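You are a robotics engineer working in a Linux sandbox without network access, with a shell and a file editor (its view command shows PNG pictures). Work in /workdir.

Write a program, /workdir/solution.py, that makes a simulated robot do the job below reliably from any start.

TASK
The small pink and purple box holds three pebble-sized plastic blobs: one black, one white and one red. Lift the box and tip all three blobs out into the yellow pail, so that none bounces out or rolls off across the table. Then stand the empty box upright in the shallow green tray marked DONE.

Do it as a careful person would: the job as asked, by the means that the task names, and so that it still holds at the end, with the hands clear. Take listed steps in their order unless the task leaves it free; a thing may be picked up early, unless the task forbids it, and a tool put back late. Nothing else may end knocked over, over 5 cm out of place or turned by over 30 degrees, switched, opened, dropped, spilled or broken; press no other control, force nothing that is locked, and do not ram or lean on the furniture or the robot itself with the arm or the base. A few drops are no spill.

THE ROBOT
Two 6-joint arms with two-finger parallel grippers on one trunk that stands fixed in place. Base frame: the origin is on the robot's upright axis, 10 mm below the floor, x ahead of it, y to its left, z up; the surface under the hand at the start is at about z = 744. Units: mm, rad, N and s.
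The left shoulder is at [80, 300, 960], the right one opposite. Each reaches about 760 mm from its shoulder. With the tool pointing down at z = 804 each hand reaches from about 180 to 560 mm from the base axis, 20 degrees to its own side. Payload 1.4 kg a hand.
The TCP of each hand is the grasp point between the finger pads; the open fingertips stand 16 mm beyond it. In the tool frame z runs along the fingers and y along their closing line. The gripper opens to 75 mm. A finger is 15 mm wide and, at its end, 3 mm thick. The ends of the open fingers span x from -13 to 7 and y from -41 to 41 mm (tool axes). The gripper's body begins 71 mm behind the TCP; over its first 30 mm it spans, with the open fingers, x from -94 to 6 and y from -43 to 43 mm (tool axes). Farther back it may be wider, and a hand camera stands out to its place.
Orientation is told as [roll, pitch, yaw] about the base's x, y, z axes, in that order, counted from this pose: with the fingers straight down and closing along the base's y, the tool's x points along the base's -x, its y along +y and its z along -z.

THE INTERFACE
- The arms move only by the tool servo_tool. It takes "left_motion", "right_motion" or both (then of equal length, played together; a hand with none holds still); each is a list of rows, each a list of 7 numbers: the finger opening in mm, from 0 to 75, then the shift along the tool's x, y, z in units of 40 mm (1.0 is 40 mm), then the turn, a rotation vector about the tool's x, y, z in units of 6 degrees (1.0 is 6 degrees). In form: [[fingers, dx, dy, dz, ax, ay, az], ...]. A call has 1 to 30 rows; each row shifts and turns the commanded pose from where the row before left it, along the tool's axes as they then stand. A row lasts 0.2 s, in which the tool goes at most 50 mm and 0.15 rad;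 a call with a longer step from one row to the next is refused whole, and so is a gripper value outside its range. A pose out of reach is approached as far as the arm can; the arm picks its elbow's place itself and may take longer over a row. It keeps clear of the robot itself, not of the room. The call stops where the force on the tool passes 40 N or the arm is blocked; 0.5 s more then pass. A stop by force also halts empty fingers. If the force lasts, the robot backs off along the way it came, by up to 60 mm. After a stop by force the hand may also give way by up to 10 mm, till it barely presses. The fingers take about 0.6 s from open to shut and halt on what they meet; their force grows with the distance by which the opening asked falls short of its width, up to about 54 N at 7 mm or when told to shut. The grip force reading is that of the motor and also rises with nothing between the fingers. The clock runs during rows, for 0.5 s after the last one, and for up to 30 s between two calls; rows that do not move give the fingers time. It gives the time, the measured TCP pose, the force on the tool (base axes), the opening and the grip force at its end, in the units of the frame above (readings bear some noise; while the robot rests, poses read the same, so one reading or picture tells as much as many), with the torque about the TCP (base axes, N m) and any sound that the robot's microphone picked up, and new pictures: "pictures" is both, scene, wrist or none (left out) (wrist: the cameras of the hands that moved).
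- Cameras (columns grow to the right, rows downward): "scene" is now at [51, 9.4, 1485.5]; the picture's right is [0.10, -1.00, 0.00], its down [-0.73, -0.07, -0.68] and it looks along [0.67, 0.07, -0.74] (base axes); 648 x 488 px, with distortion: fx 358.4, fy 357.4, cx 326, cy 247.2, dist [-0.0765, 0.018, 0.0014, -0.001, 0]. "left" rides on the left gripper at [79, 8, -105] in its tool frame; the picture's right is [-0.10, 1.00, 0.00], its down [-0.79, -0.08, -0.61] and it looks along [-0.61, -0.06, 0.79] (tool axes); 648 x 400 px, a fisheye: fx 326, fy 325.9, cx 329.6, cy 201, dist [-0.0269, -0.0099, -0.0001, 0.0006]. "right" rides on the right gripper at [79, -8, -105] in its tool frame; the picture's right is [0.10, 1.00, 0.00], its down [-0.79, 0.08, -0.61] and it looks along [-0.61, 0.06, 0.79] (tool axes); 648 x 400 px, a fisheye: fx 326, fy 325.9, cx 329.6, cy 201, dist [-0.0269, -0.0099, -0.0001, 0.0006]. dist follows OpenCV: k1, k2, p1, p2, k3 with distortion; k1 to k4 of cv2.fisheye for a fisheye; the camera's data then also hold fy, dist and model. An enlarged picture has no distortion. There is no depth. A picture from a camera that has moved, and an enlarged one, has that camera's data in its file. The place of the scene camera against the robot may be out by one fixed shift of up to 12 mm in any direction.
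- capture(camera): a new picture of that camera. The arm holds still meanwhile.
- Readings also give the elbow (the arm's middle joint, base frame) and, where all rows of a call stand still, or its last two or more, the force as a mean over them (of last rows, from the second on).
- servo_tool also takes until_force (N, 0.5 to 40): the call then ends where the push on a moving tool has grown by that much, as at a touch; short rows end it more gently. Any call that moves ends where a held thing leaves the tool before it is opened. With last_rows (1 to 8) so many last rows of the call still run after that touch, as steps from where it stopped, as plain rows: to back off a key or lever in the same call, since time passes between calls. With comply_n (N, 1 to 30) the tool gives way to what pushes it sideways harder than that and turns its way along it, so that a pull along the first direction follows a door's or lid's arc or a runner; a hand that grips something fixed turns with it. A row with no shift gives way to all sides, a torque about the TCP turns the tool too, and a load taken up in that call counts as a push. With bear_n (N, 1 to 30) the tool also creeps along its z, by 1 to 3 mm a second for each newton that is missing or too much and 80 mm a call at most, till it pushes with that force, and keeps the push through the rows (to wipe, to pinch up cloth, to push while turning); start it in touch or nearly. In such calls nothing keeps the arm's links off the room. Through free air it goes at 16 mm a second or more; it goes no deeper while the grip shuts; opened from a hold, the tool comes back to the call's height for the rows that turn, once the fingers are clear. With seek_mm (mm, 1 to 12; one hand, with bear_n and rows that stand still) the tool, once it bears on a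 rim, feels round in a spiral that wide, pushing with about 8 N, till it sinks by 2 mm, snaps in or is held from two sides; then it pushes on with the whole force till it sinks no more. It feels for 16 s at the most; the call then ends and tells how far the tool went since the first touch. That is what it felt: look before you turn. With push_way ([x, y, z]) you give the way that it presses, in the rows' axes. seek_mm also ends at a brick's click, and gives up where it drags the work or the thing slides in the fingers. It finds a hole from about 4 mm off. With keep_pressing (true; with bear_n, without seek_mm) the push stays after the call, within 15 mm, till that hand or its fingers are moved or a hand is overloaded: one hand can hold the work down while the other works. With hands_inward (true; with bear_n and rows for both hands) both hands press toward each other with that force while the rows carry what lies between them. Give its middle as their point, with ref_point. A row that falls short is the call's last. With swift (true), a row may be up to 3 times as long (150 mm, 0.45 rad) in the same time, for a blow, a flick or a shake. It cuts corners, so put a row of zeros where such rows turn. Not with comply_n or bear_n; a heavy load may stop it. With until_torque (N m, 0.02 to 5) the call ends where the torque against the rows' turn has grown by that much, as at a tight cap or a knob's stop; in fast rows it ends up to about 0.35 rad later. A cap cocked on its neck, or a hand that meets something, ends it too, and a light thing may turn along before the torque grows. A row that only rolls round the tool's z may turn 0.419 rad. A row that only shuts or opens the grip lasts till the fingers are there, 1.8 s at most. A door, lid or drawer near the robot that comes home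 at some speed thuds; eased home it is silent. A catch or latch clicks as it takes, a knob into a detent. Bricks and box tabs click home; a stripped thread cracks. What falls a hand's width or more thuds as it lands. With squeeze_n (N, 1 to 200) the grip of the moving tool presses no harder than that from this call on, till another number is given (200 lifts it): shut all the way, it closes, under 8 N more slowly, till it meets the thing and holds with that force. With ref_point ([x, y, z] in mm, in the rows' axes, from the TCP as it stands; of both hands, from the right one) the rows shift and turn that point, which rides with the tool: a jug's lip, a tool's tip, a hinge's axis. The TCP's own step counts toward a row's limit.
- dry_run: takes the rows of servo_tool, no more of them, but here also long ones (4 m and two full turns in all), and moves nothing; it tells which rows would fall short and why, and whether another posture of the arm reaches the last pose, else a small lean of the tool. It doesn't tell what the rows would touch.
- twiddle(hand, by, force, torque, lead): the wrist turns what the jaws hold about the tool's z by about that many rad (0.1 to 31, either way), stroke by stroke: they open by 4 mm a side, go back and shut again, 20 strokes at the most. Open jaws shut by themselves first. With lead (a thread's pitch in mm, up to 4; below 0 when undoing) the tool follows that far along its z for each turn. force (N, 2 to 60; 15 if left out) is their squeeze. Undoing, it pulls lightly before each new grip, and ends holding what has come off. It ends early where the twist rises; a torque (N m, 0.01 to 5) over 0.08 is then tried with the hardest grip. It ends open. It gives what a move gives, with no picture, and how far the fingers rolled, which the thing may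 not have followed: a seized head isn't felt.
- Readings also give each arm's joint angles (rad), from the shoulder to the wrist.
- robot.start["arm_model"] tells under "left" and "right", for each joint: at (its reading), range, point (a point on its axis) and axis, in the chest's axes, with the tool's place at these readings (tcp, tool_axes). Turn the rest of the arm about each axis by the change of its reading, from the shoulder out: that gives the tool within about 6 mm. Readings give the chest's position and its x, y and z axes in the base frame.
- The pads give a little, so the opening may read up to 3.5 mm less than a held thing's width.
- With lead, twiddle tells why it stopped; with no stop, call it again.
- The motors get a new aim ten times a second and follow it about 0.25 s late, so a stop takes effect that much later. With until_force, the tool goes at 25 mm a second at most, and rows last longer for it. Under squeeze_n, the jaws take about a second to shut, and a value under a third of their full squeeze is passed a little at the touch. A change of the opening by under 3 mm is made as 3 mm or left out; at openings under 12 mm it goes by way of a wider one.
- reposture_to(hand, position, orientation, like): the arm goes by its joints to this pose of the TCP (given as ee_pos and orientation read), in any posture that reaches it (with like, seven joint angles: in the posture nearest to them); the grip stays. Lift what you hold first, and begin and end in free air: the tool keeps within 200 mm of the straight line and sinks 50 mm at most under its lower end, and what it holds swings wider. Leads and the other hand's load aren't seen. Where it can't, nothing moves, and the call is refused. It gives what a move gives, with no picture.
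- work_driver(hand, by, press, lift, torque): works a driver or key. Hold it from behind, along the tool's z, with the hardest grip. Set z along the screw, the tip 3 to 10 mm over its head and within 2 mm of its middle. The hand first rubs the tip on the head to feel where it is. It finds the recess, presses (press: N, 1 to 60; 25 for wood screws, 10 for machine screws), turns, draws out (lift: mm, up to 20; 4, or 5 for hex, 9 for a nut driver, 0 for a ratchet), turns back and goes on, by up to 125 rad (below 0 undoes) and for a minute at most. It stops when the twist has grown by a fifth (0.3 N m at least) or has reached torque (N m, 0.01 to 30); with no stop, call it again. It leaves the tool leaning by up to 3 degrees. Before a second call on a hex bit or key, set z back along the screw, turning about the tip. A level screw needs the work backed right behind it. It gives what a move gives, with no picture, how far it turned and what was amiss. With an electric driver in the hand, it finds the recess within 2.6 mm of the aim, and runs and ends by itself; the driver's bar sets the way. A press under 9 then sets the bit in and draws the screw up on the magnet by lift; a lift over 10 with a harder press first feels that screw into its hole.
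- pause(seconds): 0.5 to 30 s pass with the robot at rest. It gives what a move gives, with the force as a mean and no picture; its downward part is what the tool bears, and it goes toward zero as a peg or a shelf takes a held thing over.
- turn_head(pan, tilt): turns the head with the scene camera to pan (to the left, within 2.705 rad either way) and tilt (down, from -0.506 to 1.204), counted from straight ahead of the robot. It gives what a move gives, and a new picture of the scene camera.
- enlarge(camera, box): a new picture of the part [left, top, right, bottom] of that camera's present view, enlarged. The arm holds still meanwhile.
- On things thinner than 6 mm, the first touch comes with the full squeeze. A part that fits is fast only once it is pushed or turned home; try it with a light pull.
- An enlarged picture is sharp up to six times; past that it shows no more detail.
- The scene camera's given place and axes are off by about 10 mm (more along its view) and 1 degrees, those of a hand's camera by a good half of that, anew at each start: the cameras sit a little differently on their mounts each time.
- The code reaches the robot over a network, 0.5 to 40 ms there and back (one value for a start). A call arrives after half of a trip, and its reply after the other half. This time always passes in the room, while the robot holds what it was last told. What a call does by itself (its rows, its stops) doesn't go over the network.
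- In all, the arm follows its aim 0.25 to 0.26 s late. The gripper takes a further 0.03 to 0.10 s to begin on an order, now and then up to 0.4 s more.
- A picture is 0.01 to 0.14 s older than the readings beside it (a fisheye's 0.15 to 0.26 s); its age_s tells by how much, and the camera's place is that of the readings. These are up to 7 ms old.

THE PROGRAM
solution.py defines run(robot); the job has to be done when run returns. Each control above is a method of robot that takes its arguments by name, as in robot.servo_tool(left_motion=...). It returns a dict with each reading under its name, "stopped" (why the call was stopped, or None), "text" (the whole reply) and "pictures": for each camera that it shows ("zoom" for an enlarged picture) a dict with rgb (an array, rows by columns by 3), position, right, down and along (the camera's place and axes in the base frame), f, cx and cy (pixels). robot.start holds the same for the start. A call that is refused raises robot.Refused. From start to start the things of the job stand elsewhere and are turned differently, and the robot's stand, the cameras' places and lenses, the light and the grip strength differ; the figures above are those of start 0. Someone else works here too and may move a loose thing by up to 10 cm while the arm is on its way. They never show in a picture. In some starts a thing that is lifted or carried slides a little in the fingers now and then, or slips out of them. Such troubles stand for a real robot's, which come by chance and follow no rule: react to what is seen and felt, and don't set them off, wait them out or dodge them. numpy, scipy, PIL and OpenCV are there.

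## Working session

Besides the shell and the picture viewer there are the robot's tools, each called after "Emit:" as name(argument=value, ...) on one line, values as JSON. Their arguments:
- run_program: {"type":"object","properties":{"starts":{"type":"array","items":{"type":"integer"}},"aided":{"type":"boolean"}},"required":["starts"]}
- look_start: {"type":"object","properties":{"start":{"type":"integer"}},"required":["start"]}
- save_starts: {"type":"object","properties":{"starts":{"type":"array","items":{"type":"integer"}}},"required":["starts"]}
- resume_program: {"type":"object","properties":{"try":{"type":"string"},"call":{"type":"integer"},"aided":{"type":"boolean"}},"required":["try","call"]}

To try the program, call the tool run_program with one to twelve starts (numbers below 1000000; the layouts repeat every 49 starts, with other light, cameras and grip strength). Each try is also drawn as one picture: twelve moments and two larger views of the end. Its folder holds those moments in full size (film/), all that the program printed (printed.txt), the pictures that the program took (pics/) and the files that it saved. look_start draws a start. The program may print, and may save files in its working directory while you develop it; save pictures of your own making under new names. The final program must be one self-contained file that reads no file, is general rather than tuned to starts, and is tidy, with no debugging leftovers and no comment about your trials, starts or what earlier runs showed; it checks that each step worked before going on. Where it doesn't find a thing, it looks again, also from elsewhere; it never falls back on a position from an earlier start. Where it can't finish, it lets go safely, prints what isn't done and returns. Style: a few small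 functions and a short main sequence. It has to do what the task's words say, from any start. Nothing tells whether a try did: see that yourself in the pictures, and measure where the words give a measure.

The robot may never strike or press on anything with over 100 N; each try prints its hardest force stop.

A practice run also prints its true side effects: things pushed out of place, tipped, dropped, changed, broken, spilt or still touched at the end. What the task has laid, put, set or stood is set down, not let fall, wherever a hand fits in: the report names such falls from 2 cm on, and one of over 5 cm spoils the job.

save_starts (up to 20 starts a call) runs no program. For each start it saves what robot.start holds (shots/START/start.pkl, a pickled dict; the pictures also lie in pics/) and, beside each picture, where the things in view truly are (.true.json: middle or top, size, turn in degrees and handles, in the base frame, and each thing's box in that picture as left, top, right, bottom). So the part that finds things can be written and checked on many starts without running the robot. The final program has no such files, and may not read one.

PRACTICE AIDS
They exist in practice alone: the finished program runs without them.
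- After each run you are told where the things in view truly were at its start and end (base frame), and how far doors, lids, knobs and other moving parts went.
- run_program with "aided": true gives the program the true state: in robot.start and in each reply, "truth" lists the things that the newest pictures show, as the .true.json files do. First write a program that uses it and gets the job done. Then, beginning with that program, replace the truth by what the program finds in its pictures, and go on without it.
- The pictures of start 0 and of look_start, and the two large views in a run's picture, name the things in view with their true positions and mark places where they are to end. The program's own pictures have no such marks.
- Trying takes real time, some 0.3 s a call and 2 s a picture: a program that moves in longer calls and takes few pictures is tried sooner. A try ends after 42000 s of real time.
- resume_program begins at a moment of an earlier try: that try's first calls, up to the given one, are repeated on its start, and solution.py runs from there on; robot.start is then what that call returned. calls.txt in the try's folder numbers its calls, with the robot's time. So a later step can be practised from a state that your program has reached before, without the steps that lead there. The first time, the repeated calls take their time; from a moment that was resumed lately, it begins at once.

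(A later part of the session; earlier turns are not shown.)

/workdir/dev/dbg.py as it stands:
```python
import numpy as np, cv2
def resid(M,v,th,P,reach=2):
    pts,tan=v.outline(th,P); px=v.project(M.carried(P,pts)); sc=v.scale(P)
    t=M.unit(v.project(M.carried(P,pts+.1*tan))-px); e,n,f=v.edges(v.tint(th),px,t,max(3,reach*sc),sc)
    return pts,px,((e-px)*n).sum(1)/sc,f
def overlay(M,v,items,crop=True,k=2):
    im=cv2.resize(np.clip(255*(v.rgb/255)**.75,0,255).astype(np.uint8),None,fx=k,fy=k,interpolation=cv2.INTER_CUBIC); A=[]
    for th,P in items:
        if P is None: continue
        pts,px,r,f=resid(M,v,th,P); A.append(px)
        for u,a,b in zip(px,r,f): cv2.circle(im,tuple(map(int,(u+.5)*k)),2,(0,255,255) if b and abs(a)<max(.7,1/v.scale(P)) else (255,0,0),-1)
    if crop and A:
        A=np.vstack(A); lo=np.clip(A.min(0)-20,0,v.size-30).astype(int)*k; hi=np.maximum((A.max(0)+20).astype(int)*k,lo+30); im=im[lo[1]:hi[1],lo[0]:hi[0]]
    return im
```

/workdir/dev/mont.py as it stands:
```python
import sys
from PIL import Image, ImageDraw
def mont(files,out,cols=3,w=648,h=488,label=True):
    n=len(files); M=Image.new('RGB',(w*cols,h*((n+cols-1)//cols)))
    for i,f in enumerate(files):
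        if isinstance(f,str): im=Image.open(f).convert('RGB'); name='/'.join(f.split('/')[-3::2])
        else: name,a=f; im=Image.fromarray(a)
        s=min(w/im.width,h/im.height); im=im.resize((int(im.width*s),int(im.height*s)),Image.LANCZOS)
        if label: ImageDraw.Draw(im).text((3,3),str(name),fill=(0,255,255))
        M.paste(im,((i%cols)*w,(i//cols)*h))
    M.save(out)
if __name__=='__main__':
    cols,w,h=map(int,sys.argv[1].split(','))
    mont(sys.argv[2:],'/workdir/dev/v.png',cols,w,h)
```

```bash
cd /workdir/dev && cat p2.py
```

```text
# ---------------------------------------------------------------- the arms

class Setback(Exception):
    """A step did not work; look again and retry it."""


class NotSeen(Setback):
    """A hand's camera does not show the thing where it should be."""


SIDE = {"left": 1, "right": -1}
DOWN = np.diag([-1.0, 1.0, -1.0])
UPPER_ARM, FOREARM, ELBOW_BEND, WRIST_LINK = 264.0, 252.2, 0.2402, 74.0
WRIST = np.array([-44.0, 0.0, -166.3])
OPEN, AJAR = 75, 64
# Balls (x, y, z, radius) that enclose the hand with its camera, and the box.
HAND_BALLS = np.array([(86, 0, -114, 20), (45, 0, -116, 10), (-44, 0, -110, 35), (-44, 0, -166, 38), (-80, 0, -95, 18)]
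                      + [(x, side * y, z, r) for side in (1, -1) for x, y, z, r in
                         ((-85, 48, -64, 13), (-3, 48, -58, 14), (-44, 44, -42, 15), (0, 38, 6, 6))], float)
BOX_BALLS = grid([-29, 0, 29], [-16, 16], [-9, -29], [11.0])


def tool_pose(place):
    """Pose of the tool from x, y, z, yaw, roll and its forward lean."""
    return frame(place[..., :3], about(2, place[..., 3]) @ about(0, place[..., 4]) @ about(1, -place[..., 5]) @ DOWN)


def tool_place(pose):
    return np.r_[pose[:3, 3], Rotation.from_matrix(pose[:3, :3] @ DOWN).as_euler("ZXY") * [1, 1, -1]]


def grip(lean):
    """The tool in the box's axes, across its width, with the fingers leaning that many degrees forward."""
    return tool_pose(np.array([0, 0, np.interp(lean, [-35, -20, 0], [-4, -10, -12]), 0, 0, lean * DEG]))


def shoulder(hand):
    return np.array([60.0, 300.0 * SIDE[hand], 960.0])


def posture(hand, tool):
    """For tool poses: the joints' slack (1 is ample, 0 a limit), the wrist motor's balls, the shoulder's angle."""
    wrist = carried(tool, [WRIST])[..., 0, :]
    x, y, z = np.moveaxis(wrist - shoulder(hand), -1, 0)
    swing = np.arctan2(y, x)
    axes = about(2, -swing) @ tool[..., :3, :3]
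    sideways = np.arcsin(np.clip(axes[..., 1, 2], -1, 1))
    link = np.arctan2(axes[..., 0, 2], axes[..., 2, 2]) % (2 * np.pi)
    out, up = np.hypot(x, y) - 20 - WRIST_LINK * np.sin(link), z - WRIST_LINK * np.cos(link)
    stretch = np.hypot(out, up)
    bend = np.arccos(np.clip((stretch ** 2 - UPPER_ARM ** 2 - FOREARM ** 2) / (2 * UPPER_ARM * FOREARM), -1, 1))
    raised = np.arctan2(out, up) - np.arctan2(FOREARM * np.sin(bend), UPPER_ARM + FOREARM * np.cos(bend))
    pitch = link - raised - bend - ELBOW_BEND
    hinge = about(1, link)[..., 0]
    roll = np.arctan2((axes[..., 1] * hinge).sum(-1), (axes[..., 0] * hinge).sum(-1))
    slack = np.stack([(515 - stretch) / 30, (stretch - 150) / 50, (1.53 - abs(pitch)) / 0.15,
                      (1.4 - abs(sideways)) / 0.3, (2.05 - abs(roll)) / 0.25, (1.6 - abs(swing)) / 0.2], -1)
    motor = (about(2, swing) @ -hinge[..., None])[..., 0]
    return slack, wrist[..., None, :] + motor[..., None, :] * [[40], [75]], raised


def friction_lag(hand, before, after):
    """Where the shoulder's friction leaves the tool, from its aim, at the end of a move between two places."""
    last_bit = (after - before) / max(np.linalg.norm((after - before) * np.repeat([1, 300], 3)) / 40, 1)
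    sense = np.sign(np.diff(posture(hand, tool_pose(np.array([after - last_bit, after])))[2]))
    reach = after[:3] - shoulder(hand)
    return -0.012 * sense * np.cross(unit(np.cross(UP, reach)), reach)


class Arm:
    """One arm with its camera. Its poses are in terms of its own readings."""

    def __init__(self, robot, hand):
        self.robot, self.hand, self.reading = robot, hand, robot.start
        self.aim, self.lag = self.pose(), np.zeros(3)
        self.fingers = OPEN
        self.load = self.lean = None  # the box in tool axes, and the lean of the grip on it
        self.mount, self.mount_fit = np.eye(4), 0.35  # corrects the camera's place on the tool
        self.white = View(robot.start["pictures"][hand]).white
        self.calibrate(robot.start["pictures"][hand])

    def pose(self):
        turn = Rotation.from_euler("xyz", self.reading[self.hand + "_orientation"]).as_matrix()
        return frame(self.reading[self.hand + "_ee_pos"], turn @ DOWN)

    def grips_box(self):
        return 44 < self.reading[self.hand + "_opening"] < 54

    def send(self, steps, **options):
        """Play steps: shifts in mm and turns in rad, in tool axes."""
        rows = np.c_[[self.fingers] * len(steps), steps / np.repeat([40, 6 * DEG], 3)].tolist()
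        for first in range(0, len(rows), 30):
            self.reading = self.robot.servo_tool(**{self.hand + "_motion": rows[first:first + 30]}, **options)
            if self.load is not None and not self.grips_box():
                self.aim, self.load = self.pose(), None
                raise Setback("the box slipped out of the fingers")
            if self.reading["stopped"]:
                self.aim = self.pose()
                raise Setback(self.reading["stopped"])

    def follow(self, places, speed):
        """Go through the places at that many mm a row, easing in and out."""
        places = np.array([tool_place(self.pose()), *places])
        lag = friction_lag(self.hand, *places[-2:])
        places[0], self.lag = tool_place(shifted(self.aim, lag - self.lag)), lag
        legs = np.diff(places, axis=0)
        lengths = np.maximum(np.linalg.norm(legs[:, :3], axis=1), 300 * np.linalg.norm(legs[:, 3:], axis=1))
        marks = np.r_[0, np.cumsum(lengths + 1e-6)]
        count = int(marks[-1] / speed) + 3
        paces = np.minimum(np.minimum(np.arange(count), np.arange(count)[::-1]) + 1, 3)
        stops = np.r_[0, np.cumsum(paces)] * marks[-1] / paces.sum()
        poses = tool_pose(np.stack([np.interp(stops, marks, column) for column in places.T], -1))
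        steps = np.linalg.inv(poses[:-1]) @ poses[1:]
        self.aim = poses[-1]
        self.send(np.c_[steps[:, :3, 3], Rotation.from_matrix(steps[:, :3, :3]).as_rotvec()])
        distance, angle = apart(self.aim, self.pose())
        if distance > 40 or angle > 10 * DEG:
            self.aim = self.pose()
            raise Setback(f"the {self.hand} arm fell short")
        # The soft joints rest off their aim; the next move makes up for most of that.
        self.aim = tool_pose(0.3 * tool_place(self.aim) + 0.7 * tool_place(self.pose()))

    def move(self, pose, speed=15, within=None):
        """Go straight to the pose; with `within`, correct until the readings are that many mm from it."""
        for _ in range(4):
            self.follow([tool_place(pose)], speed)
            if within is None or apart(pose, self.pose())[0] < within:
                return

    def touch_down(self):
        """Sink gently until the load rests on something, then ease off."""
        for _ in range(2):
            before = self.pose()
            self.send(np.zeros((18, 6)), bear_n=3, push_way=(-UP @ before[:3, :3]).tolist())
            self.aim = shifted(self.pose(), -10 * UP)
            if (before - self.pose())[2, 3] < 42:
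                return self.move(self.pose())
        raise Setback("there is nothing under the box")

    def set_fingers(self, opening):
        self.fingers = opening
        self.send(np.zeros((5, 6)), squeeze_n=25)

    def calibrate(self, picture):
        """Learn how the camera sits on the tool from where it sees the open fingers."""
        if self.mount_fit < 0.9 and self.reading[self.hand + "_opening"] > OPEN - 1:
            view = View(picture, self.white)
            guess = view.search(FINGERS, self.pose(), (26, 26, 0), 2)
            seen, fit = view.refine(FINGERS, guess, (8, 8, 8, 0.008, 0.008, 0.008), (5, 4, 3, 2, 2))
            if fit > self.mount_fit:
                self.mount, self.mount_fit = np.linalg.inv(seen) @ self.pose(), fit
            dbg("mount " + self.hand, view, FINGERS, seen, fit, self.pose())  #D

    def look(self):
        self.send(np.zeros((1, 6)), pictures="wrist")
        picture = self.reading["pictures"][self.hand]
        self.calibrate(picture)
        view = View(picture, self.white, self.pose() @ self.mount @ np.linalg.inv(self.pose()))
        if self.load is not None:
            self.check_load(view)
            finger = FINGER_EDGE - [0, 12.5, 0]
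            for body in (corners(BOX, self.load), finger, finger * [1, -1, 1]):
                view.hidden |= view.cover(carried(self.pose(), body), 8)
        return view

    def check_load(self, view):
        """Measure how the box lies in the fingers, if it no longer lies as it did."""
        box = self.pose() @ self.load
        _, old_fit = view.refine(HELD_BOX, box, (0.3, 0.3, 0.3, 0.005, 0.005, 0.005), (2, 2))
        dbg("load0", view, HELD_BOX, _, old_fit, box)  #D
        if old_fit < 0.8:
            guess = view.search(HELD_BOX, shifted(box, -12 * UP), (18, 3, 18), 3, (-10, 0, 10), axis=1)
            seen, fit = view.refine(HELD_BOX, guess, (5, 1.5, 5, 0.02, 0.1, 0.02))
            edge_on = (view.eye - seen[:3, 3]) @ seen[:3, 2] < 25
            dbg("load1", view, HELD_BOX, seen, fit, box)  #D
            if not edge_on and fit > max(old_fit + 0.15, min(0.5 + 2 * apart(seen, box)[1], 0.85)):
                log("load taken")  #D
                self.load = np.linalg.inv(self.pose()) @ seen

    def holds_well(self):
        slid, turned = apart(np.linalg.inv(self.load), grip(self.lean))
        return slid < (9 if self.lean in POURING_LEANS else 15) and turned < 9 * DEG

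    def holding_at(self, box):
        """The tool pose that brings the held box to that pose."""
        return box @ np.linalg.inv(self.load)


# ---------------------------------------------------------------- the table and what is on it

CELL = 4
MAP_X, MAP_Y = np.arange(180, 920, CELL), np.arange(-640, 640, CELL)
BLOCKED = 100.0


def penalty(slack):
    """Cost of the slacks along the last axis: none when ample, prohibitive below zero."""
    return (3 * np.clip(1 - slack, 0, None) ** 2 + BLOCKED * (slack < 0)).sum(-1)


def cells(points):
    return (points[..., 1::-1] - [MAP_Y[0], MAP_X[0]]) / CELL


def look_up(chart, points):
    index = np.clip(np.rint(cells(points)).astype(int), 0, [len(MAP_Y) - 1, len(MAP_X) - 1])
    return chart[index[..., 1], index[..., 0]]


def distance_to(mask):
    return CELL * cv2.distanceTransform(np.uint8(~mask), cv2.DIST_L2, 5)


class Room:
    """What the scene camera tells: where the things stand and where the table is bare."""

    def __init__(self, robot):
        self.robot, self.poses = robot, {}
        self.offset = np.zeros(3)  # from the scene camera's places to those of the arms' readings
        self.view = self.bare = self.clutter = None

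    def update(self, reply, things):
        """Note where the picture shows the things; gives those that it shows."""
        self.view = View(reply["pictures"]["scene"])
        seen = []
        for thing in things:
            pose, fit = self.view.find(thing, TABLE, (30, 30, 15, 0.01, 0.01, 0.3))
            dbg("scene", self.view, thing, pose, fit, self.poses.get(thing))  #D
            if fit > 0.6:
                sight = pose[:3, 3] - self.view.eye
                place = self.view.eye + sight * (TABLE + thing.height - self.view.eye[2]) / sight[2]
                self.poses[thing] = frame(place, about(2, np.arctan2(pose[1, 0], pose[0, 0])))
                seen.append(thing)
        return seen

    def glance(self, things):
        return self.update(self.robot.capture(camera="scene"), things)

    def survey(self, things):
        """Find the things, turning the head until all are seen, and chart the table.

        A thing that has gone out of sight is left for a hand's camera to seek where it was last seen.
        """
        missing = set(things)
        for pan, tilt in ((0.05, 0.98), (0.4, 0.9), (-0.4, 0.9), (0.0, 1.05)):
            if missing:
                missing -= set(self.update(self.robot.turn_head(pan=pan, tilt=tilt), things))
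        if missing - set(self.poses):
            raise Setback("cannot see the " + " or the ".join(thing.name for thing in missing))
        self.chart(things)

    def chart(self, things):
        """Chart how far each place is from anything but bare table, and from large unknown things."""
        pixels = self.view.project(grid(MAP_X, MAP_Y, [TABLE])).reshape(len(MAP_X), len(MAP_Y), 2)
        top = np.log(cv2.GaussianBlur(sample(self.view.rgb, pixels), (0, 0), 1) + 12)
        light = top.mean(2)
        coloured = (np.ptp(top, axis=2) > 0.2) & (light < np.log(235))
        edged = np.hypot(*np.gradient(light)) > 0.09
        plain = cv2.morphologyEx(np.uint8(~coloured & ~edged & self.view.shows(pixels)), cv2.MORPH_OPEN, np.ones((5, 5)))
        labels = cv2.connectedComponents(plain)[1]
        ring = 75 * about(2, np.arange(0, 360, 10) * DEG)[..., 0]
        beside = np.concatenate([look_up(labels, self.poses[thing][:3, 3] + ring) for thing in things])
        table = np.isin(labels, np.flatnonzero(np.bincount(beside) > 4)) & (labels > 0)
        known = np.zeros_like(table)
        for thing in things:
            known |= sample(self.view.cover(corners(thing, self.poses[thing]), 4), pixels) > 0
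        beyond_edge = np.maximum.accumulate(cv2.dilate(np.uint8(table), np.ones((1, 101))), axis=0)
        beyond_edge = cv2.erode(beyond_edge, np.ones((31, 1))) > 0
        unknown = np.uint8(~table & beyond_edge & ~known)
        self.bare = distance_to(~table)
        self.clutter = distance_to(cv2.morphologyEx(unknown, cv2.MORPH_OPEN, np.ones((13, 13))) > 0)
        self.top = top  #D

    def place(self, thing):
        """Where the thing is for the arms."""
        return shifted(self.poses[thing], self.offset)

    def beside(self, thing, points):
        """How far the points are from the thing, seen from above."""
        local = ((points - self.poses[thing][:3, 3]) @ self.poses[thing][:3, :3])[..., :2]
        if thing is PAIL:
            return np.linalg.norm(local, axis=-1) - PAIL.radius
        return np.linalg.norm(np.maximum(np.abs(local) - ((100, 50) if thing is TRAY else (38, 25)), 0), axis=-1)

    def strain(self, arm, tool, avoid, load=None):
        """Cost of tool poses: nearness to the joints' limits, the table, clutter and the things to avoid."""
        slack, motor, _ = posture(arm.hand, tool)
        balls, radii = [motor, carried(tool, HAND_BALLS[:, :3])], [38, 38, *HAND_BALLS[:, 3]]
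        if load is not None:
            balls, radii = balls + [carried(tool @ load, BOX_BALLS[:, :3])], [*radii, *BOX_BALLS[:, 3]]
        balls = np.concatenate(balls, -2) - self.offset
        heights = balls[..., 2] - TABLE

        def gap(beside, height):
            return (np.hypot(np.maximum(beside, 0), np.maximum(heights - height, 0)) - radii).min(-1, keepdims=True)

        cost = penalty(slack) + penalty(gap(0, 0) / 12) + 4 * penalty(gap(look_up(self.clutter, balls), 90).clip(0) / 30)
        for thing in avoid:
            clearance = gap(self.beside(thing, balls), thing.height)
            if thing is TRAY:
                cost += 4 * penalty(clearance.clip(0) / 30)
            else:
                cost += penalty(clearance.clip(0) / 45) + 4 * (3 - clearance[..., 0]).clip(0)
        return cost

    def route(self, arm, goal, avoid):
        """Places along an easy way to the goal: up, across by a detour if need be, and down."""
        start, end = tool_place(arm.aim), tool_place(goal)
        detours = np.arange(-180, 181, 60)
        dx, dy, rise, turned, leaned = grid(detours, detours, [0, 35, 70, 120, 160], [0.1, 0.5, 0.9], [0.2, 0.7]).T
        paths = start + np.array([0, 0, 0.5, 1, 1])[:, None] * (end - start) * np.ones((len(dx), 1, 1))
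        paths[:, 2, :2] += np.c_[dx, dy]
        paths[:, 2, 3::2] = start[3::2] + np.c_[turned, leaned] * (end - start)[3::2]
        paths[:, 1:4, 2] = np.maximum(paths[:, 1:4, 2], min(start[2], end[2]) + rise[:, None])
        legs = np.diff(paths, axis=1)
        leg, share = np.divmod(np.r_[0.5, np.arange(1, 3.1, 0.125), 3.5], 1)
        probes = paths[:, leg.astype(int)] + share[:, None] * legs[:, leg.astype(int)]
        strains = self.strain(arm, tool_pose(probes), avoid, arm.load)
        lengths = np.linalg.norm(legs * np.repeat([1, 100], 3), axis=-1).sum(1)
        best = np.argmin(strains.max(1) + 3 * strains.mean(1) + lengths / 300)
        log("route", arm.hand, dx[best], dy[best], rise[best], turned[best], leaned[best], strains[best].max().round(1))  #D
        if strains[best].max() > strains[best, [0, -1]].max() + BLOCKED / 2:
            raise Setback(f"no clear way for the {arm.hand} arm")
        return paths[best, 1:]


# ---------------------------------------------------------------- choosing grips and places

Way = namedtuple("Way", "cost arm lean box")  # a grip, and the pose of the box at which it is used
POURING_LEANS = (-35, -30, -25, -20)
CARRYING_LEANS = (0, 10, 20, 30)
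LOOK_HEIGHT = 70
LIP = np.array([-37.0, 0.0, 0.0])
# Stations of the pour: tilt in degrees, and mm of the lip past the pail's middle and above its rim.
# The blobs slide out backward, toward the hand, so the lip goes past the middle.
APPROACH = ((72, -45, 55), (82, 5, 30), (90, 21, 19))
POUR = tuple((tilt, 21, np.interp(tilt, [92, 104], [17, 12])) for tilt in (*range(92, 115, 2), 117, 120))
RETREAT = ((116, 18, 24), (102, 15, 34), (88, 0, 44), (68, -60, 55))
CHECKED_TILTS = (96, 102, 108)  # beyond these the pail hides the box from the hand's camera
TRAY_LOOKOUT = frame([-65, 0, 60])  # from the box's seat: from here the hand's camera sees the tray's near end


def cheapest(ways):
    return min(ways, key=lambda way: way.cost)


def tipping(hand, load, pail, station):
    """The tool's pose at a station of the pour. While no blob can fall yet, a stretched arm stays short of it."""
    tilt, past, above = station
    lips = grid(past - np.arange(0, max(3 * (99 - tilt), 1), 3), [0], [above])
    tools = pail @ frame(lips, about(1, -tilt * DEG)) @ frame(-LIP) @ np.linalg.inv(load)
    return tools[np.minimum(posture(hand, tools)[0][:, 0], 0.5).argmax()]


def faced_pail(room, arm):
    """The pail's pose, with its x axis pointing away from that arm's shoulder."""
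    middle = room.place(PAIL)[:3, 3]
    x, y, _ = middle - shoulder(arm.hand)
    return frame(middle, about(2, np.arctan2(y, x)))


def grip_costs(room, arm, lean, boxes, avoid=(PAIL, TRAY)):
    """Cost of taking or leaving the box at these poses with this grip."""
    tool = boxes @ grip(lean)
    return room.strain(arm, tool, avoid) + room.strain(arm, shifted(tool, LOOK_HEIGHT * UP), avoid) + abs(lean - 12) / 50


def ways_to_pour(room, arms):
    ways = []
    for arm, lean in product(arms, POURING_LEANS):
        load = np.linalg.inv(grip(lean))
        tools = np.array([tipping(arm.hand, load, faced_pail(room, arm), station) for station in APPROACH + POUR])
        ways.append(Way(room.strain(arm, tools, (PAIL, TRAY)).max(), arm, lean, tools[0] @ load))
    return ways


def ways_to_stow(room, arms):
    along, yaw = grid(np.arange(-40, 41, 10), np.arange(0, 360, 10)).T
    askew = np.interp(np.abs((yaw + 90) % 180 - 90), [0, 10, 20, 30, 70, 80, 90], [0, 0.6, 2.5, 8, 8, 4, 2.5])
    boxes = room.place(TRAY) @ frame(along[:, None] * [1, 0, 0] + 11 * UP, about(2, yaw * DEG))
    ways = []
    for arm, lean in product(arms, CARRYING_LEANS):
        costs = grip_costs(room, arm, lean, boxes, (PAIL,)) + askew + (along / 40) ** 2
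        costs += room.strain(arm, boxes @ TRAY_LOOKOUT @ grip(lean), (PAIL,))
        ways.append(Way(costs.min(), arm, lean, boxes[costs.argmin()]))
    return ways


def way_to_take(room, arm, lean):
    """The better of the two ways round to take the standing box with this grip."""
    boxes = room.place(BOX) @ frame([0, 0, 0], about(2, np.array([0, np.pi])))
    costs = grip_costs(room, arm, lean, boxes)
    return Way(costs.min(), arm, lean, boxes[costs.argmin()])


def way_to_relay(room, firsts, seconds):
    """The first grip and bare place where the box is best left for one of the second grips."""
    spots = grid(np.arange(260, 640, 15), np.arange(-330, 400, 15), [TABLE + BOX.height])
    space = np.min([look_up(room.bare, spots), room.beside(PAIL, spots), room.beside(TRAY, spots)], 0) - BOX.radius - 12
    if space.max() <= 0:
        raise Setback("no bare place on the table to change the grip")
    spots, cramped = spots[space > 0], penalty(space[space > 0, None, None] / 40)
    boxes = frame(spots[:, None] + room.offset, about(2, np.arange(0, 360, 15) * DEG))

    def costs(way):
        trip = np.linalg.norm(boxes[..., :2, 3] - way.box[:2, 3], axis=-1)
        return way.cost + grip_costs(room, way.arm, way.lean, boxes) + (trip / 400) ** 2

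    onward = np.min([costs(way) for way in sorted(seconds, key=lambda way: way.cost)[:4]], axis=0)
    onward = np.minimum(onward, np.roll(onward, 12, axis=1)) + cramped
    ways = []
    for way in sorted(firsts, key=lambda way: way.cost)[:3]:
        total = costs(way) + onward
        ways.append(way._replace(cost=total.min(), box=boxes.reshape(-1, 4, 4)[total.argmin()]))
    return cheapest(ways)
```

```bash
cd /workdir/dev && cat p3.py; cat pd.py; cat mk.sh; cat ed.py
```

```text
# ---------------------------------------------------------------- the steps of the job

def park(arm):
    """Lift the hand clear and draw it back to its own side, out of the scene camera's way."""
    if arm.load is None and arm.fingers != OPEN:
        arm.set_fingers(OPEN)
    here, lean = tool_place(arm.aim), 6 if arm.load is None else max(arm.lean, -10)
    rest = np.array([250, 400 * SIDE[arm.hand], 940, 0.45 * SIDE[arm.hand], 0, lean * DEG])
    if np.linalg.norm(here[:3] - rest[:3]) > 30:
        lifted = np.r_[here[:2], max(here[2], TABLE + 100), here[3:]]
        drawn = np.r_[here[:2] + 60 * unit(shoulder(arm.hand)[:2] - here[:2]), max(here[2] + 20, TABLE + 170), here[3:]]
        arm.follow([lifted, drawn, rest], 40 if arm.load is None else 25)


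def spot(view, thing, guess, span):
    """The thing's exact pose in a hand's picture, at most `span` mm from the guess."""
    turns = (0,) if thing is PAIL else (-thing.yaw_step, 0, thing.yaw_step)
    near = view.search(thing, guess, (span, span, min(span, 20)), max(2, span // 9), turns)
    pose, fit = view.refine(thing, near, (10, 10, 10, 0.05, 0.05, 0.2 * (thing is not PAIL) + 0.001), (8, 5, 3, 2, 2))
    dbg(thing.name, view, thing, pose, fit, guess)  #D
    if fit < 0.5:
        raise NotSeen(f"the {thing.name} is not where it was")
    return pose


def reconcile(room, arm, box):
    """A hand found the box off its place: either it was moved, or the cameras disagree by that much."""
    if not room.glance((BOX,)):
        park(arm)
        room.survey((BOX, PAIL, TRAY))
    room.offset = (box - room.poses[BOX])[:3, 3].clip(-50, 50)
    log("reconciled", arm.hand, room.offset)  #D


def take(room, way):
    """Come over the standing box and, if it is in its place, aim with the hand's camera, grip and lift it."""
    arm, hold = way.arm, grip(way.lean)
    arm.follow(room.route(arm, shifted(way.box @ hold, LOOK_HEIGHT * UP), (BOX, PAIL, TRAY)), 35)
    box = spot(arm.look(), BOX, way.box, 62)
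    if np.linalg.norm((box - way.box)[:2, 3]) > 22:
        return reconcile(room, arm, box)
    room.offset += (box - way.box)[:3, 3] * [0.7, 0.7, 0]
    for _ in range(3):
        arm.move(box @ shifted(hold, 38 * UP), within=3)
        box, before = spot(arm.look(), BOX, box, 18), box
        if apart(box, before)[0] < 6:
            break
    room.offset[2] += (box - way.box)[2, 3]
    if room.beside(PAIL, box[:3, 3] - room.offset) < 80:
        arm.set_fingers(AJAR)
    arm.move(box @ hold, speed=8, within=2.5)
    arm.set_fingers(0)
    if not arm.grips_box():
        raise Setback("the fingers missed the box")
    arm.load, arm.lean = np.linalg.inv(hold), way.lean
    arm.move(shifted(arm.pose(), 25 * UP), speed=8, within=8)
    arm.look()
    if not arm.holds_well():
        lower_and_release(room, arm, box)


def lower_and_release(room, arm, box):
    """Lower the box until it stands, open the fingers and lift them off it. Gives where it was left."""
    arm.move(shifted(arm.holding_at(box), 18 * UP), speed=5)
    arm.touch_down()
    log("touch", (arm.pose() - arm.holding_at(box))[:3, 3], arm.reading[arm.hand + "_force"])  #D
    room.poses[BOX] = shifted(box, -room.offset)
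    box, arm.load = arm.pose() @ arm.load, None
    arm.set_fingers(AJAR)
    arm.move(shifted(arm.pose(), LOOK_HEIGHT * UP), speed=12)
    arm.set_fingers(OPEN)
    return box


def set_down(room, way):
    arm = way.arm
    arm.follow(room.route(arm, shifted(arm.holding_at(way.box), 30 * UP), (PAIL, TRAY)), 25)
    arm.look()
    lower_and_release(room, arm, way.box)


def fetch(room, arms, ways_for):
    """Get the box into one of the grips that `ways_for` offers, changing the grip on the table if need be."""
    for _ in range(12):
        holder = next((arm for arm in arms if arm.load is not None), None)
        room.glance((PAIL, TRAY) if holder else (BOX, PAIL, TRAY))
        ways = [way for way in ways_for(room, arms) if way.cost < BLOCKED]
        log("ways", [(w.arm.hand[0], w.lean, round(float(w.cost), 1)) for w in ways])  #D
        if not ways:
            raise Setback("neither arm reaches there")
        if holder:
            for way in ways:
                if way.arm is holder and way.lean == holder.lean and holder.holds_well():
                    return way
            set_down(room, way_to_relay(room, [Way(0, holder, holder.lean, holder.pose())], ways))
            continue
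        direct = [way_to_take(room, way.arm, way.lean) for way in ways]
        direct = cheapest(first._replace(cost=first.cost + way.cost) for first, way in zip(direct, ways))
        relay = way_to_relay(room, [way_to_take(room, arm, lean) for arm in arms for lean in CARRYING_LEANS], ways)
        way = direct if direct.cost < relay.cost + 6 else way_to_take(room, relay.arm, relay.lean)
        log("take", way.arm.hand, way.lean, round(way.cost, 1), "direct", round(direct.cost, 1), "relay", round(relay.cost, 1))  #D
        if way.cost > BLOCKED:
            raise Setback("neither hand can get at the box")
        for arm in arms:
            if arm is not way.arm:
                park(arm)
        take(room, way)
    raise Setback("could not get a fitting grip on the box")


def tilt_over(arm, pail):
    """By how many degrees the held box is tilted against the pail."""
    return np.arccos((arm.pose() @ arm.load)[:3, 2] @ pail[:3, 2]) / DEG


def pour(arm, pail):
    """Tilt the box in small steps about its lip, which is kept just above the pail's opening, and back."""
    try:
        for station in APPROACH[1:] + POUR:
            if station[0] > tilt_over(arm, pail):
                tool = tipping(arm.hand, arm.load, pail, station)
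                arm.move(tool, speed=7, within=4 if station in APPROACH else 9)
                log("lip", station, carried(np.linalg.inv(pail) @ arm.pose() @ arm.load, [LIP])[0])  #D
                if apart(tool, arm.pose())[0] > 14:
                    raise Setback("cannot hold the box over the pail")
            if station in APPROACH:
                pail = spot(arm.look(), PAIL, pail, 18)
            elif station[0] in CHECKED_TILTS:
                with suppress(NotSeen):
                    pail = spot(arm.look(), PAIL, pail, 6)
    finally:
        if arm.load is not None:
            back = [station for station in RETREAT[:-1] if station[0] < tilt_over(arm, pail)] + [RETREAT[-1]]
            arm.follow([tool_place(tipping(arm.hand, arm.load, pail, station)) for station in back], 12)


def empty_box(room, arms):
    way = fetch(room, arms, ways_to_pour)
    arm = way.arm
    arm.follow(room.route(arm, arm.holding_at(way.box), (PAIL, TRAY)), 20)
    view = arm.look()
    view.shows_blobs(arm.pose() @ arm.load)  #D
    pour(arm, spot(view, PAIL, faced_pail(room, arm), 62))
    view = arm.look()
    dbg("empty", view, BOX, arm.pose() @ arm.load, 1, None)  #D
    if view.shows_blobs(arm.pose() @ arm.load):
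        raise Setback("the box is not empty yet")


def stow_box(room, arms):
    way = fetch(room, arms, ways_to_stow)
    arm, tray = way.arm, room.place(TRAY)
    seat = np.linalg.inv(tray) @ way.box
    arm.follow(room.route(arm, arm.holding_at(way.box @ TRAY_LOOKOUT), (PAIL, TRAY)), 25)
    tray = spot(arm.look(), TRAY, tray, 62)
    arm.move(arm.holding_at(tray @ shifted(seat, 42 * UP)), speed=10, within=4)
    tray = spot(arm.look(), TRAY, tray, 6)
    box = lower_and_release(room, arm, tray @ seat)
    seated = np.linalg.inv(tray) @ spot(arm.look(), BOX, box, 18)
    log("final", seated[:3, 3], np.arccos(seated[2, 2]) / DEG)  #D
    if seated[2, 2] < np.cos(10 * DEG) or (np.abs(seated[:3, 3]) > [75, 35, 22]).any():
        raise Setback("the box does not stand upright in the tray")


def take_stock(room, arms):
    """Draw the hands back and survey the table afresh."""
    for arm in arms:
        park(arm)
    room.survey((BOX, PAIL, TRAY) if all(arm.load is None for arm in arms) else (PAIL, TRAY))


def persevere(step, room, arms):
    """Try the step until it works, a few times at the most."""
    for attempt in range(5):
        try:
            if attempt or not room.poses:
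                take_stock(room, arms)
            step(room, arms)
            return True
        except (Setback, room.robot.Refused) as setback:
            print("Setback:", setback)
    return False


def let_go(room, arms):
    """Stand a box that is still held on a bare part of the table, and draw the hands back."""
    for arm in arms:
        if arm.load is not None:
            held = [Way(0, arm, arm.lean, arm.pose())]
            set_down(room, way_to_relay(room, held, held))
        park(arm)


def run(robot):
    room, arms = Room(robot), [Arm(robot, hand) for hand in SIDE]
    if not persevere(empty_box, room, arms):
        print("Not done: the blobs are not all in the pail, and the box is not in the tray.")
    elif not persevere(stow_box, room, arms):
        print("Not done: the box is not standing in the tray.")
    persevere(let_go, room, arms)


# ---- development harness
import pickle, traceback
np.set_printoptions(precision=1, suppress=True, linewidth=200)
_LOG, _REC, _CALLS, _LAST = [], [], [], {}
def log(*a): _LOG.append(f"[{len(_CALLS)}] " + " ".join(str(x) for x in a))
def dbg(tag, view, thing, pose, fit, guess):
    if pose is None: return log(tag, thing.name, "none")
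    _REC.append((len(_CALLS), tag, thing.name, pose, fit, guess, view.eye, view.axes, view.white, view.pic, np.packbits(view.hidden)))
    d = "" if guess is None else f"d={pose[:3,3]-guess[:3,3]} r={Rotation.from_matrix(pose[:3,:3]@guess[:3,:3].T).as_rotvec()/DEG}"
    if tag == "load0" and fit >= .8: return
    if tag != "scene" or guess is None or fit < .7 or apart(pose, guess)[0] > 25: log(tag, thing.name, pose[:3, 3], f"fit={fit:.2f}", d)
_vi = View.__init__
def _vinit(self, picture, *a, **k): self.pic = picture; _vi(self, picture, *a, **k)
View.__init__ = _vinit
class _Spy:
    def __init__(s, r): s._r = r; s.start = r.start; s.Refused = r.Refused
    def __getattr__(s, n):
        def f(**k):
            r = getattr(s._r, n)(**k)
            _CALLS.append((n, k, {a: b for a, b in r.items() if a not in ("pictures",)}))
            if r.get("stopped") and "until_force" not in k: log("STOPPED", r["stopped"])
            if r.get("heard"): log("HEARD", r["heard"])
            return r
        return f
_run = run
_print = print
def print(*a): log("PRINT", *a); _print(*a)
def run(robot):
    try: _run(_Spy(robot))
    except Exception: log(traceback.format_exc()); _print(_LOG[-1][-300:])
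    open("log.txt", "w").write("\n".join(_LOG) + "\n"); pickle.dump((_REC, _CALLS), open("rec.pkl", "wb"))
cd /workdir/dev
if [ "$1" = final ]; then cat p1.py p2.py p3.py | grep -v '#D$' > ../solution.py; else cat p1.py p2.py p3.py pd.py $1 > ../solution.py; fi
cat p1.py p2.py p3.py pd.py > sol.py
def sub(f,old,new):
    s=open(f).read(); assert s.count(old)==1,(f,old,s.count(old)); open(f,'w').write(s.replace(old,new))
def between(f,a,b,new):
    s=open(f).read(); i=s.index(a); j=s.index(b,i) if b else len(s); open(f,'w').write(s[:i]+new+s[j:])
p1,p2,p3='/workdir/dev/p1.py','/workdir/dev/p2.py','/workdir/dev/p3.py'
```

```bash
cd /workdir && ls; ls runs | tail -30; ls runs/014_start18 runs/014_start18/pics | head -60; cat runs/014_start18/log.txt | tail -40; cat dev/show.py; cat dev/sum.py
```

```text
dev
pics
runs
shots
solution.py
start0
011_start10
011_start11
011_start6
011_start7
011_start8
011_start9
012_start12
012_start13
012_start14
012_start15
012_start16
012_start17
012_start7
012_start8
013_start20
013_start23
013_start24
013_start25
013_start28
013_start31
014_start18
014_start21
014_start24
014_start26
014_start32
014_start37
014_start38
014_start40
014_start45
014_start46
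runs/014_start18:
calls.txt
film
film.png
log.txt
pics
printed.txt
rec.pkl
solution.py

runs/014_start18/pics:
000_left.json
000_left.png
000_right.json
000_right.png
000_scene.json
000_scene.png
003_scene.json
003_scene.png
004_scene.json
004_scene.png
006_left.json
006_left.png
007_scene.json
007_scene.png
008_scene.json
008_scene.png
010_left.json
010_left.png
012_left.json
012_left.png
019_left.json
019_left.png
020_scene.json
020_scene.png
022_left.json
022_left.png
032_scene.json
032_scene.png
036_left.json
036_left.png
038_left.json
038_left.png
045_left.json
045_left.png
046_scene.json
046_scene.png
050_left.json
050_left.png
053_left.json
053_left.png
055_left.json
055_left.png
060_left.json
060_left.png
065_left.json
065_left.png
070_left.json
070_left.png
079_left.json
[80] scene box [482.4  70.1 774.4] fit=0.30 d=[ -64.6 -166.4    1.4] r=[  0.   -0.  -85.1]
[81] scene box [484.3  69.4 774.5] fit=0.37 d=[ -62.8 -167.1    1.5] r=[  0.   -0.  -85.7]
[81] scene tray [ 492.6 -150.8  788.3] fit=0.93 d=[-15.    5.5  23.3] r=[ 0.1 -0.  -0. ]
[81] ways [('r', 0, 0.2), ('r', 10, 0.0), ('r', 20, 0.2), ('r', 30, 0.4)]
[81] take left 10 0.0 direct 289.3 relay 1.3
[81] route left 0.0 0.0 0.0 0.5 0.7 0.0
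[83] mount left fingers [508.2 225.3 841.4] fit=0.87 d=[5.9 1.8 5.2] r=[-0.3  0.6 -0.1]
[83] box box [532.5 143.7 758.6] fit=0.00 d=[ 28.9 -79.8 -18. ] r=[  0.   0. -12.]
[83] PRINT Setback: the box is not where it was
[85] scene box [469.9  75.5 773. ] fit=0.30 d=[ -77.1 -161.     0. ] r=[  0.   -0.  -83.4]
[85] scene pail [639.6 117.5 852.6] fit=1.00 d=[-18.8  -2.2  17.6] r=[-0.1 -0.   5.1]
[85] scene tray [ 491.5 -149.8  786.8] fit=0.89 d=[-16.9   6.2  21.8] r=[ 0.1 -0.  -0.1]
[86] scene box [476.9  74.6 774.9] fit=0.36 d=[ -70.2 -161.9    1.9] r=[  0.   -0.  -85.2]
[87] scene box [468.3  69.5 773.1] fit=0.30 d=[ -78.7 -167.     0.1] r=[  0.   -0.  -83.6]
[87] scene tray [ 491.2 -155.9  788.7] fit=0.97 d=[-6.6 -5.9 23.7] r=[ 0.1 -0.   0.8]
[88] scene box [484.5  69.6 774.4] fit=0.37 d=[ -62.6 -166.9    1.4] r=[  0.   -0.  -85.7]
[88] scene tray [ 491.9 -150.4  789.6] fit=0.95 d=[-14.8   9.6  24.6] r=[ 0.2 -0.  -0.4]
[89] scene box [484.5  69.6 774.3] fit=0.37 d=[ -62.6 -166.9    1.3] r=[  0.   -0.  -85.8]
[89] scene tray [ 491.7 -150.3  789.8] fit=0.99 d=[-16.8   5.6  24.8] r=[ 0.2 -0.  -0. ]
[89] ways [('r', 0, 0.2), ('r', 10, 0.0), ('r', 20, 0.2), ('r', 30, 0.4)]
[89] take left 10 0.0 direct 289.3 relay 1.7
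[89] route left 0.0 0.0 0.0 0.5 0.7 0.0
[91] mount left fingers [506.3 224.  841.6] fit=0.87 d=[5.7 1.4 5.3] r=[-0.2  0.5 -0.1]
[91] box box [532.5 143.7 758.6] fit=0.00 d=[ 28.9 -79.8 -18. ] r=[  0.   0. -12.]
[91] PRINT Setback: the box is not where it was
[93] scene box [482.4  70.5 774.7] fit=0.37 d=[ -64.7 -166.     1.7] r=[  0.  -0. -86.]
[93] scene tray [ 491.8 -149.8  786.4] fit=0.98 d=[-16.7   6.   21.4] r=[ 0.1  0.  -0.1]
[94] scene box [471.6  76.3 773.8] fit=0.29 d=[ -75.5 -160.2    0.8] r=[ -0.    0.  -85.1]
[95] scene box [480.1  64.5 775. ] fit=0.34 d=[ -66.9 -172.     2. ] r=[  0.   -0.  -85.5]
[96] scene box [484.3  69.5 774.5] fit=0.37 d=[ -62.8 -167.     1.5] r=[  0.   -0.  -85.7]
[96] scene tray [ 493.8 -151.6  785.5] fit=0.87 d=[-12.5   8.8  20.5] r=[ 0.1 -0.  -0.3]
[97] scene box [484.7  69.5 774.3] fit=0.37 d=[ -62.4 -167.     1.3] r=[  0.   -0.  -85.9]
[97] scene tray [ 492.4 -150.7  788.4] fit=0.96 d=[-15.3   5.5  23.4] r=[0.1 0.  0.1]
[97] ways [('r', 0, 0.2), ('r', 10, 0.0), ('r', 20, 0.2), ('r', 30, 0.4)]
[97] take left 10 0.0 direct 277.3 relay 1.2
[97] route left 0.0 0.0 0.0 0.5 0.7 0.0
[99] mount left fingers [507.  224.1 843.4] fit=0.83 d=[5.7 1.6 5.5] r=[-0.2  0.6 -0.1]
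[99] box box [532.5 143.7 758.6] fit=0.00 d=[ 28.9 -79.8 -18. ] r=[  0.   0. -12.]
[99] PRINT Setback: the box is not where it was
[99] PRINT Not done: the box is not standing in the tray.
"""show.py cols,w,h crop run:tag[:call,call] ..."""
import sys,pickle,glob,numpy as np
sys.path.insert(0,'/workdir/dev')
import sol as M
from dbg import overlay
from mont import mont
TH={t.name:t for t in (M.BOX,M.PAIL,M.TRAY,M.FINGERS)}
def load(d): return pickle.load(open(sorted(glob.glob(f'/workdir/runs/{d}/rec.pkl'))[-1],'rb'))
def view(rec):
    v=M.View(rec[9],rec[8]); v.eye,v.axes=rec[6],rec[7]
    if len(rec)>10: v.hidden=np.unpackbits(rec[10]).reshape(v.hidden.shape)
    return v
if __name__=='__main__':
    cols,w,h=map(int,sys.argv[1].split(',')); crop=int(sys.argv[2]); L=[]
    for a in sys.argv[3:]:
        p=a.split(':'); R,C=load(p[0])
        for r in R:
            if r[1].startswith(p[1]) and (len(p)<3 or str(r[0]) in p[2].split(',')):
                L.append((f'{p[0]} {r[0]} {r[1]} {r[4]:.2f}',overlay(M,view(r),[(M.HELD_BOX if r[1].startswith('load') else TH[r[2]],r[3])],crop=bool(crop))))
    mont(L,'/workdir/dev/v.png',cols,w,h)
"""one compact block per run"""
import sys,glob,re; sys.path.insert(0,'/workdir/dev')
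import numpy as np, sol as M
from show import load
for p in sys.argv[1:]:
  for d in sorted(glob.glob(f'/workdir/runs/{p}*'),key=lambda d:int(d.split('start')[1])):
    d=d.split('/')[-1]; R,C=load(d); T=open(f'/workdir/runs/{d}/log.txt').read().split('\n')
    takes=' '.join(l.split()[2][0]+l.split()[3]+'/'+l.split()[4] for l in T if '] take' in l)
    mf=lambda t:min([r[4] for r in R if r[1]==t] or [9])
    mo=[max(r[4] for r in R if r[1]=='mount '+h) for h in ('left','right')]
    print(f"{d}: {takes} | fit box {mf('box'):.2f} pail {mf('pail'):.2f} tray {mf('tray'):.2f} mount {mo[0]:.2f} {mo[1]:.2f} | touch",*[l.split('[')[2].split(']')[0].split()[2] for l in T if '] touch' in l],'| route',max([float(l.split()[-1]) for l in T if '] route' in l] or [0]))
    pail=None; L=[]
    for n,k,r in C:
        Tt={t['name']:t for t in r.get('truth',[])}; h='left' if 'left_motion' in k else 'right'
        if 'small pail' in Tt: pail=np.array(Tt['small pail']['centre'])+[0,0,50]
        b=Tt.get('small printed box')
        if b and pail is not None and b['tilt']>88:
            x,y,_=pail-M.shoulder(h); L.append([b['tilt'],*((np.array(b['centre'])-pail)@M.about(2,np.arctan2(y,x))+M.about(1,-b['tilt']*M.DEG)@[-37,0,19]),bool(r.get('heard'))])
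    if L:
        L=np.array(L); K=L[(L[:,0]>=100)&(L[:,0]<=114)]
        if len(K): print('   true lip',K[:,1:4].min(0).round().astype(int),K[:,1:4].max(0).round().astype(int),'zmin',int(L[:,3].min()),'max tilt',L[:,0].max(),'thuds',L[L[:,4]>0,0])
    for l in T:
        m=re.search(r'load1.*fit=(\S+) d=\[(.*?)\]',l)
        if re.search('PRINT|STOPPED|Error',l) or (m and float(m[1])>.6 and np.linalg.norm(np.array(m[2].split(),float))>12): print('   ',l[:130])
```

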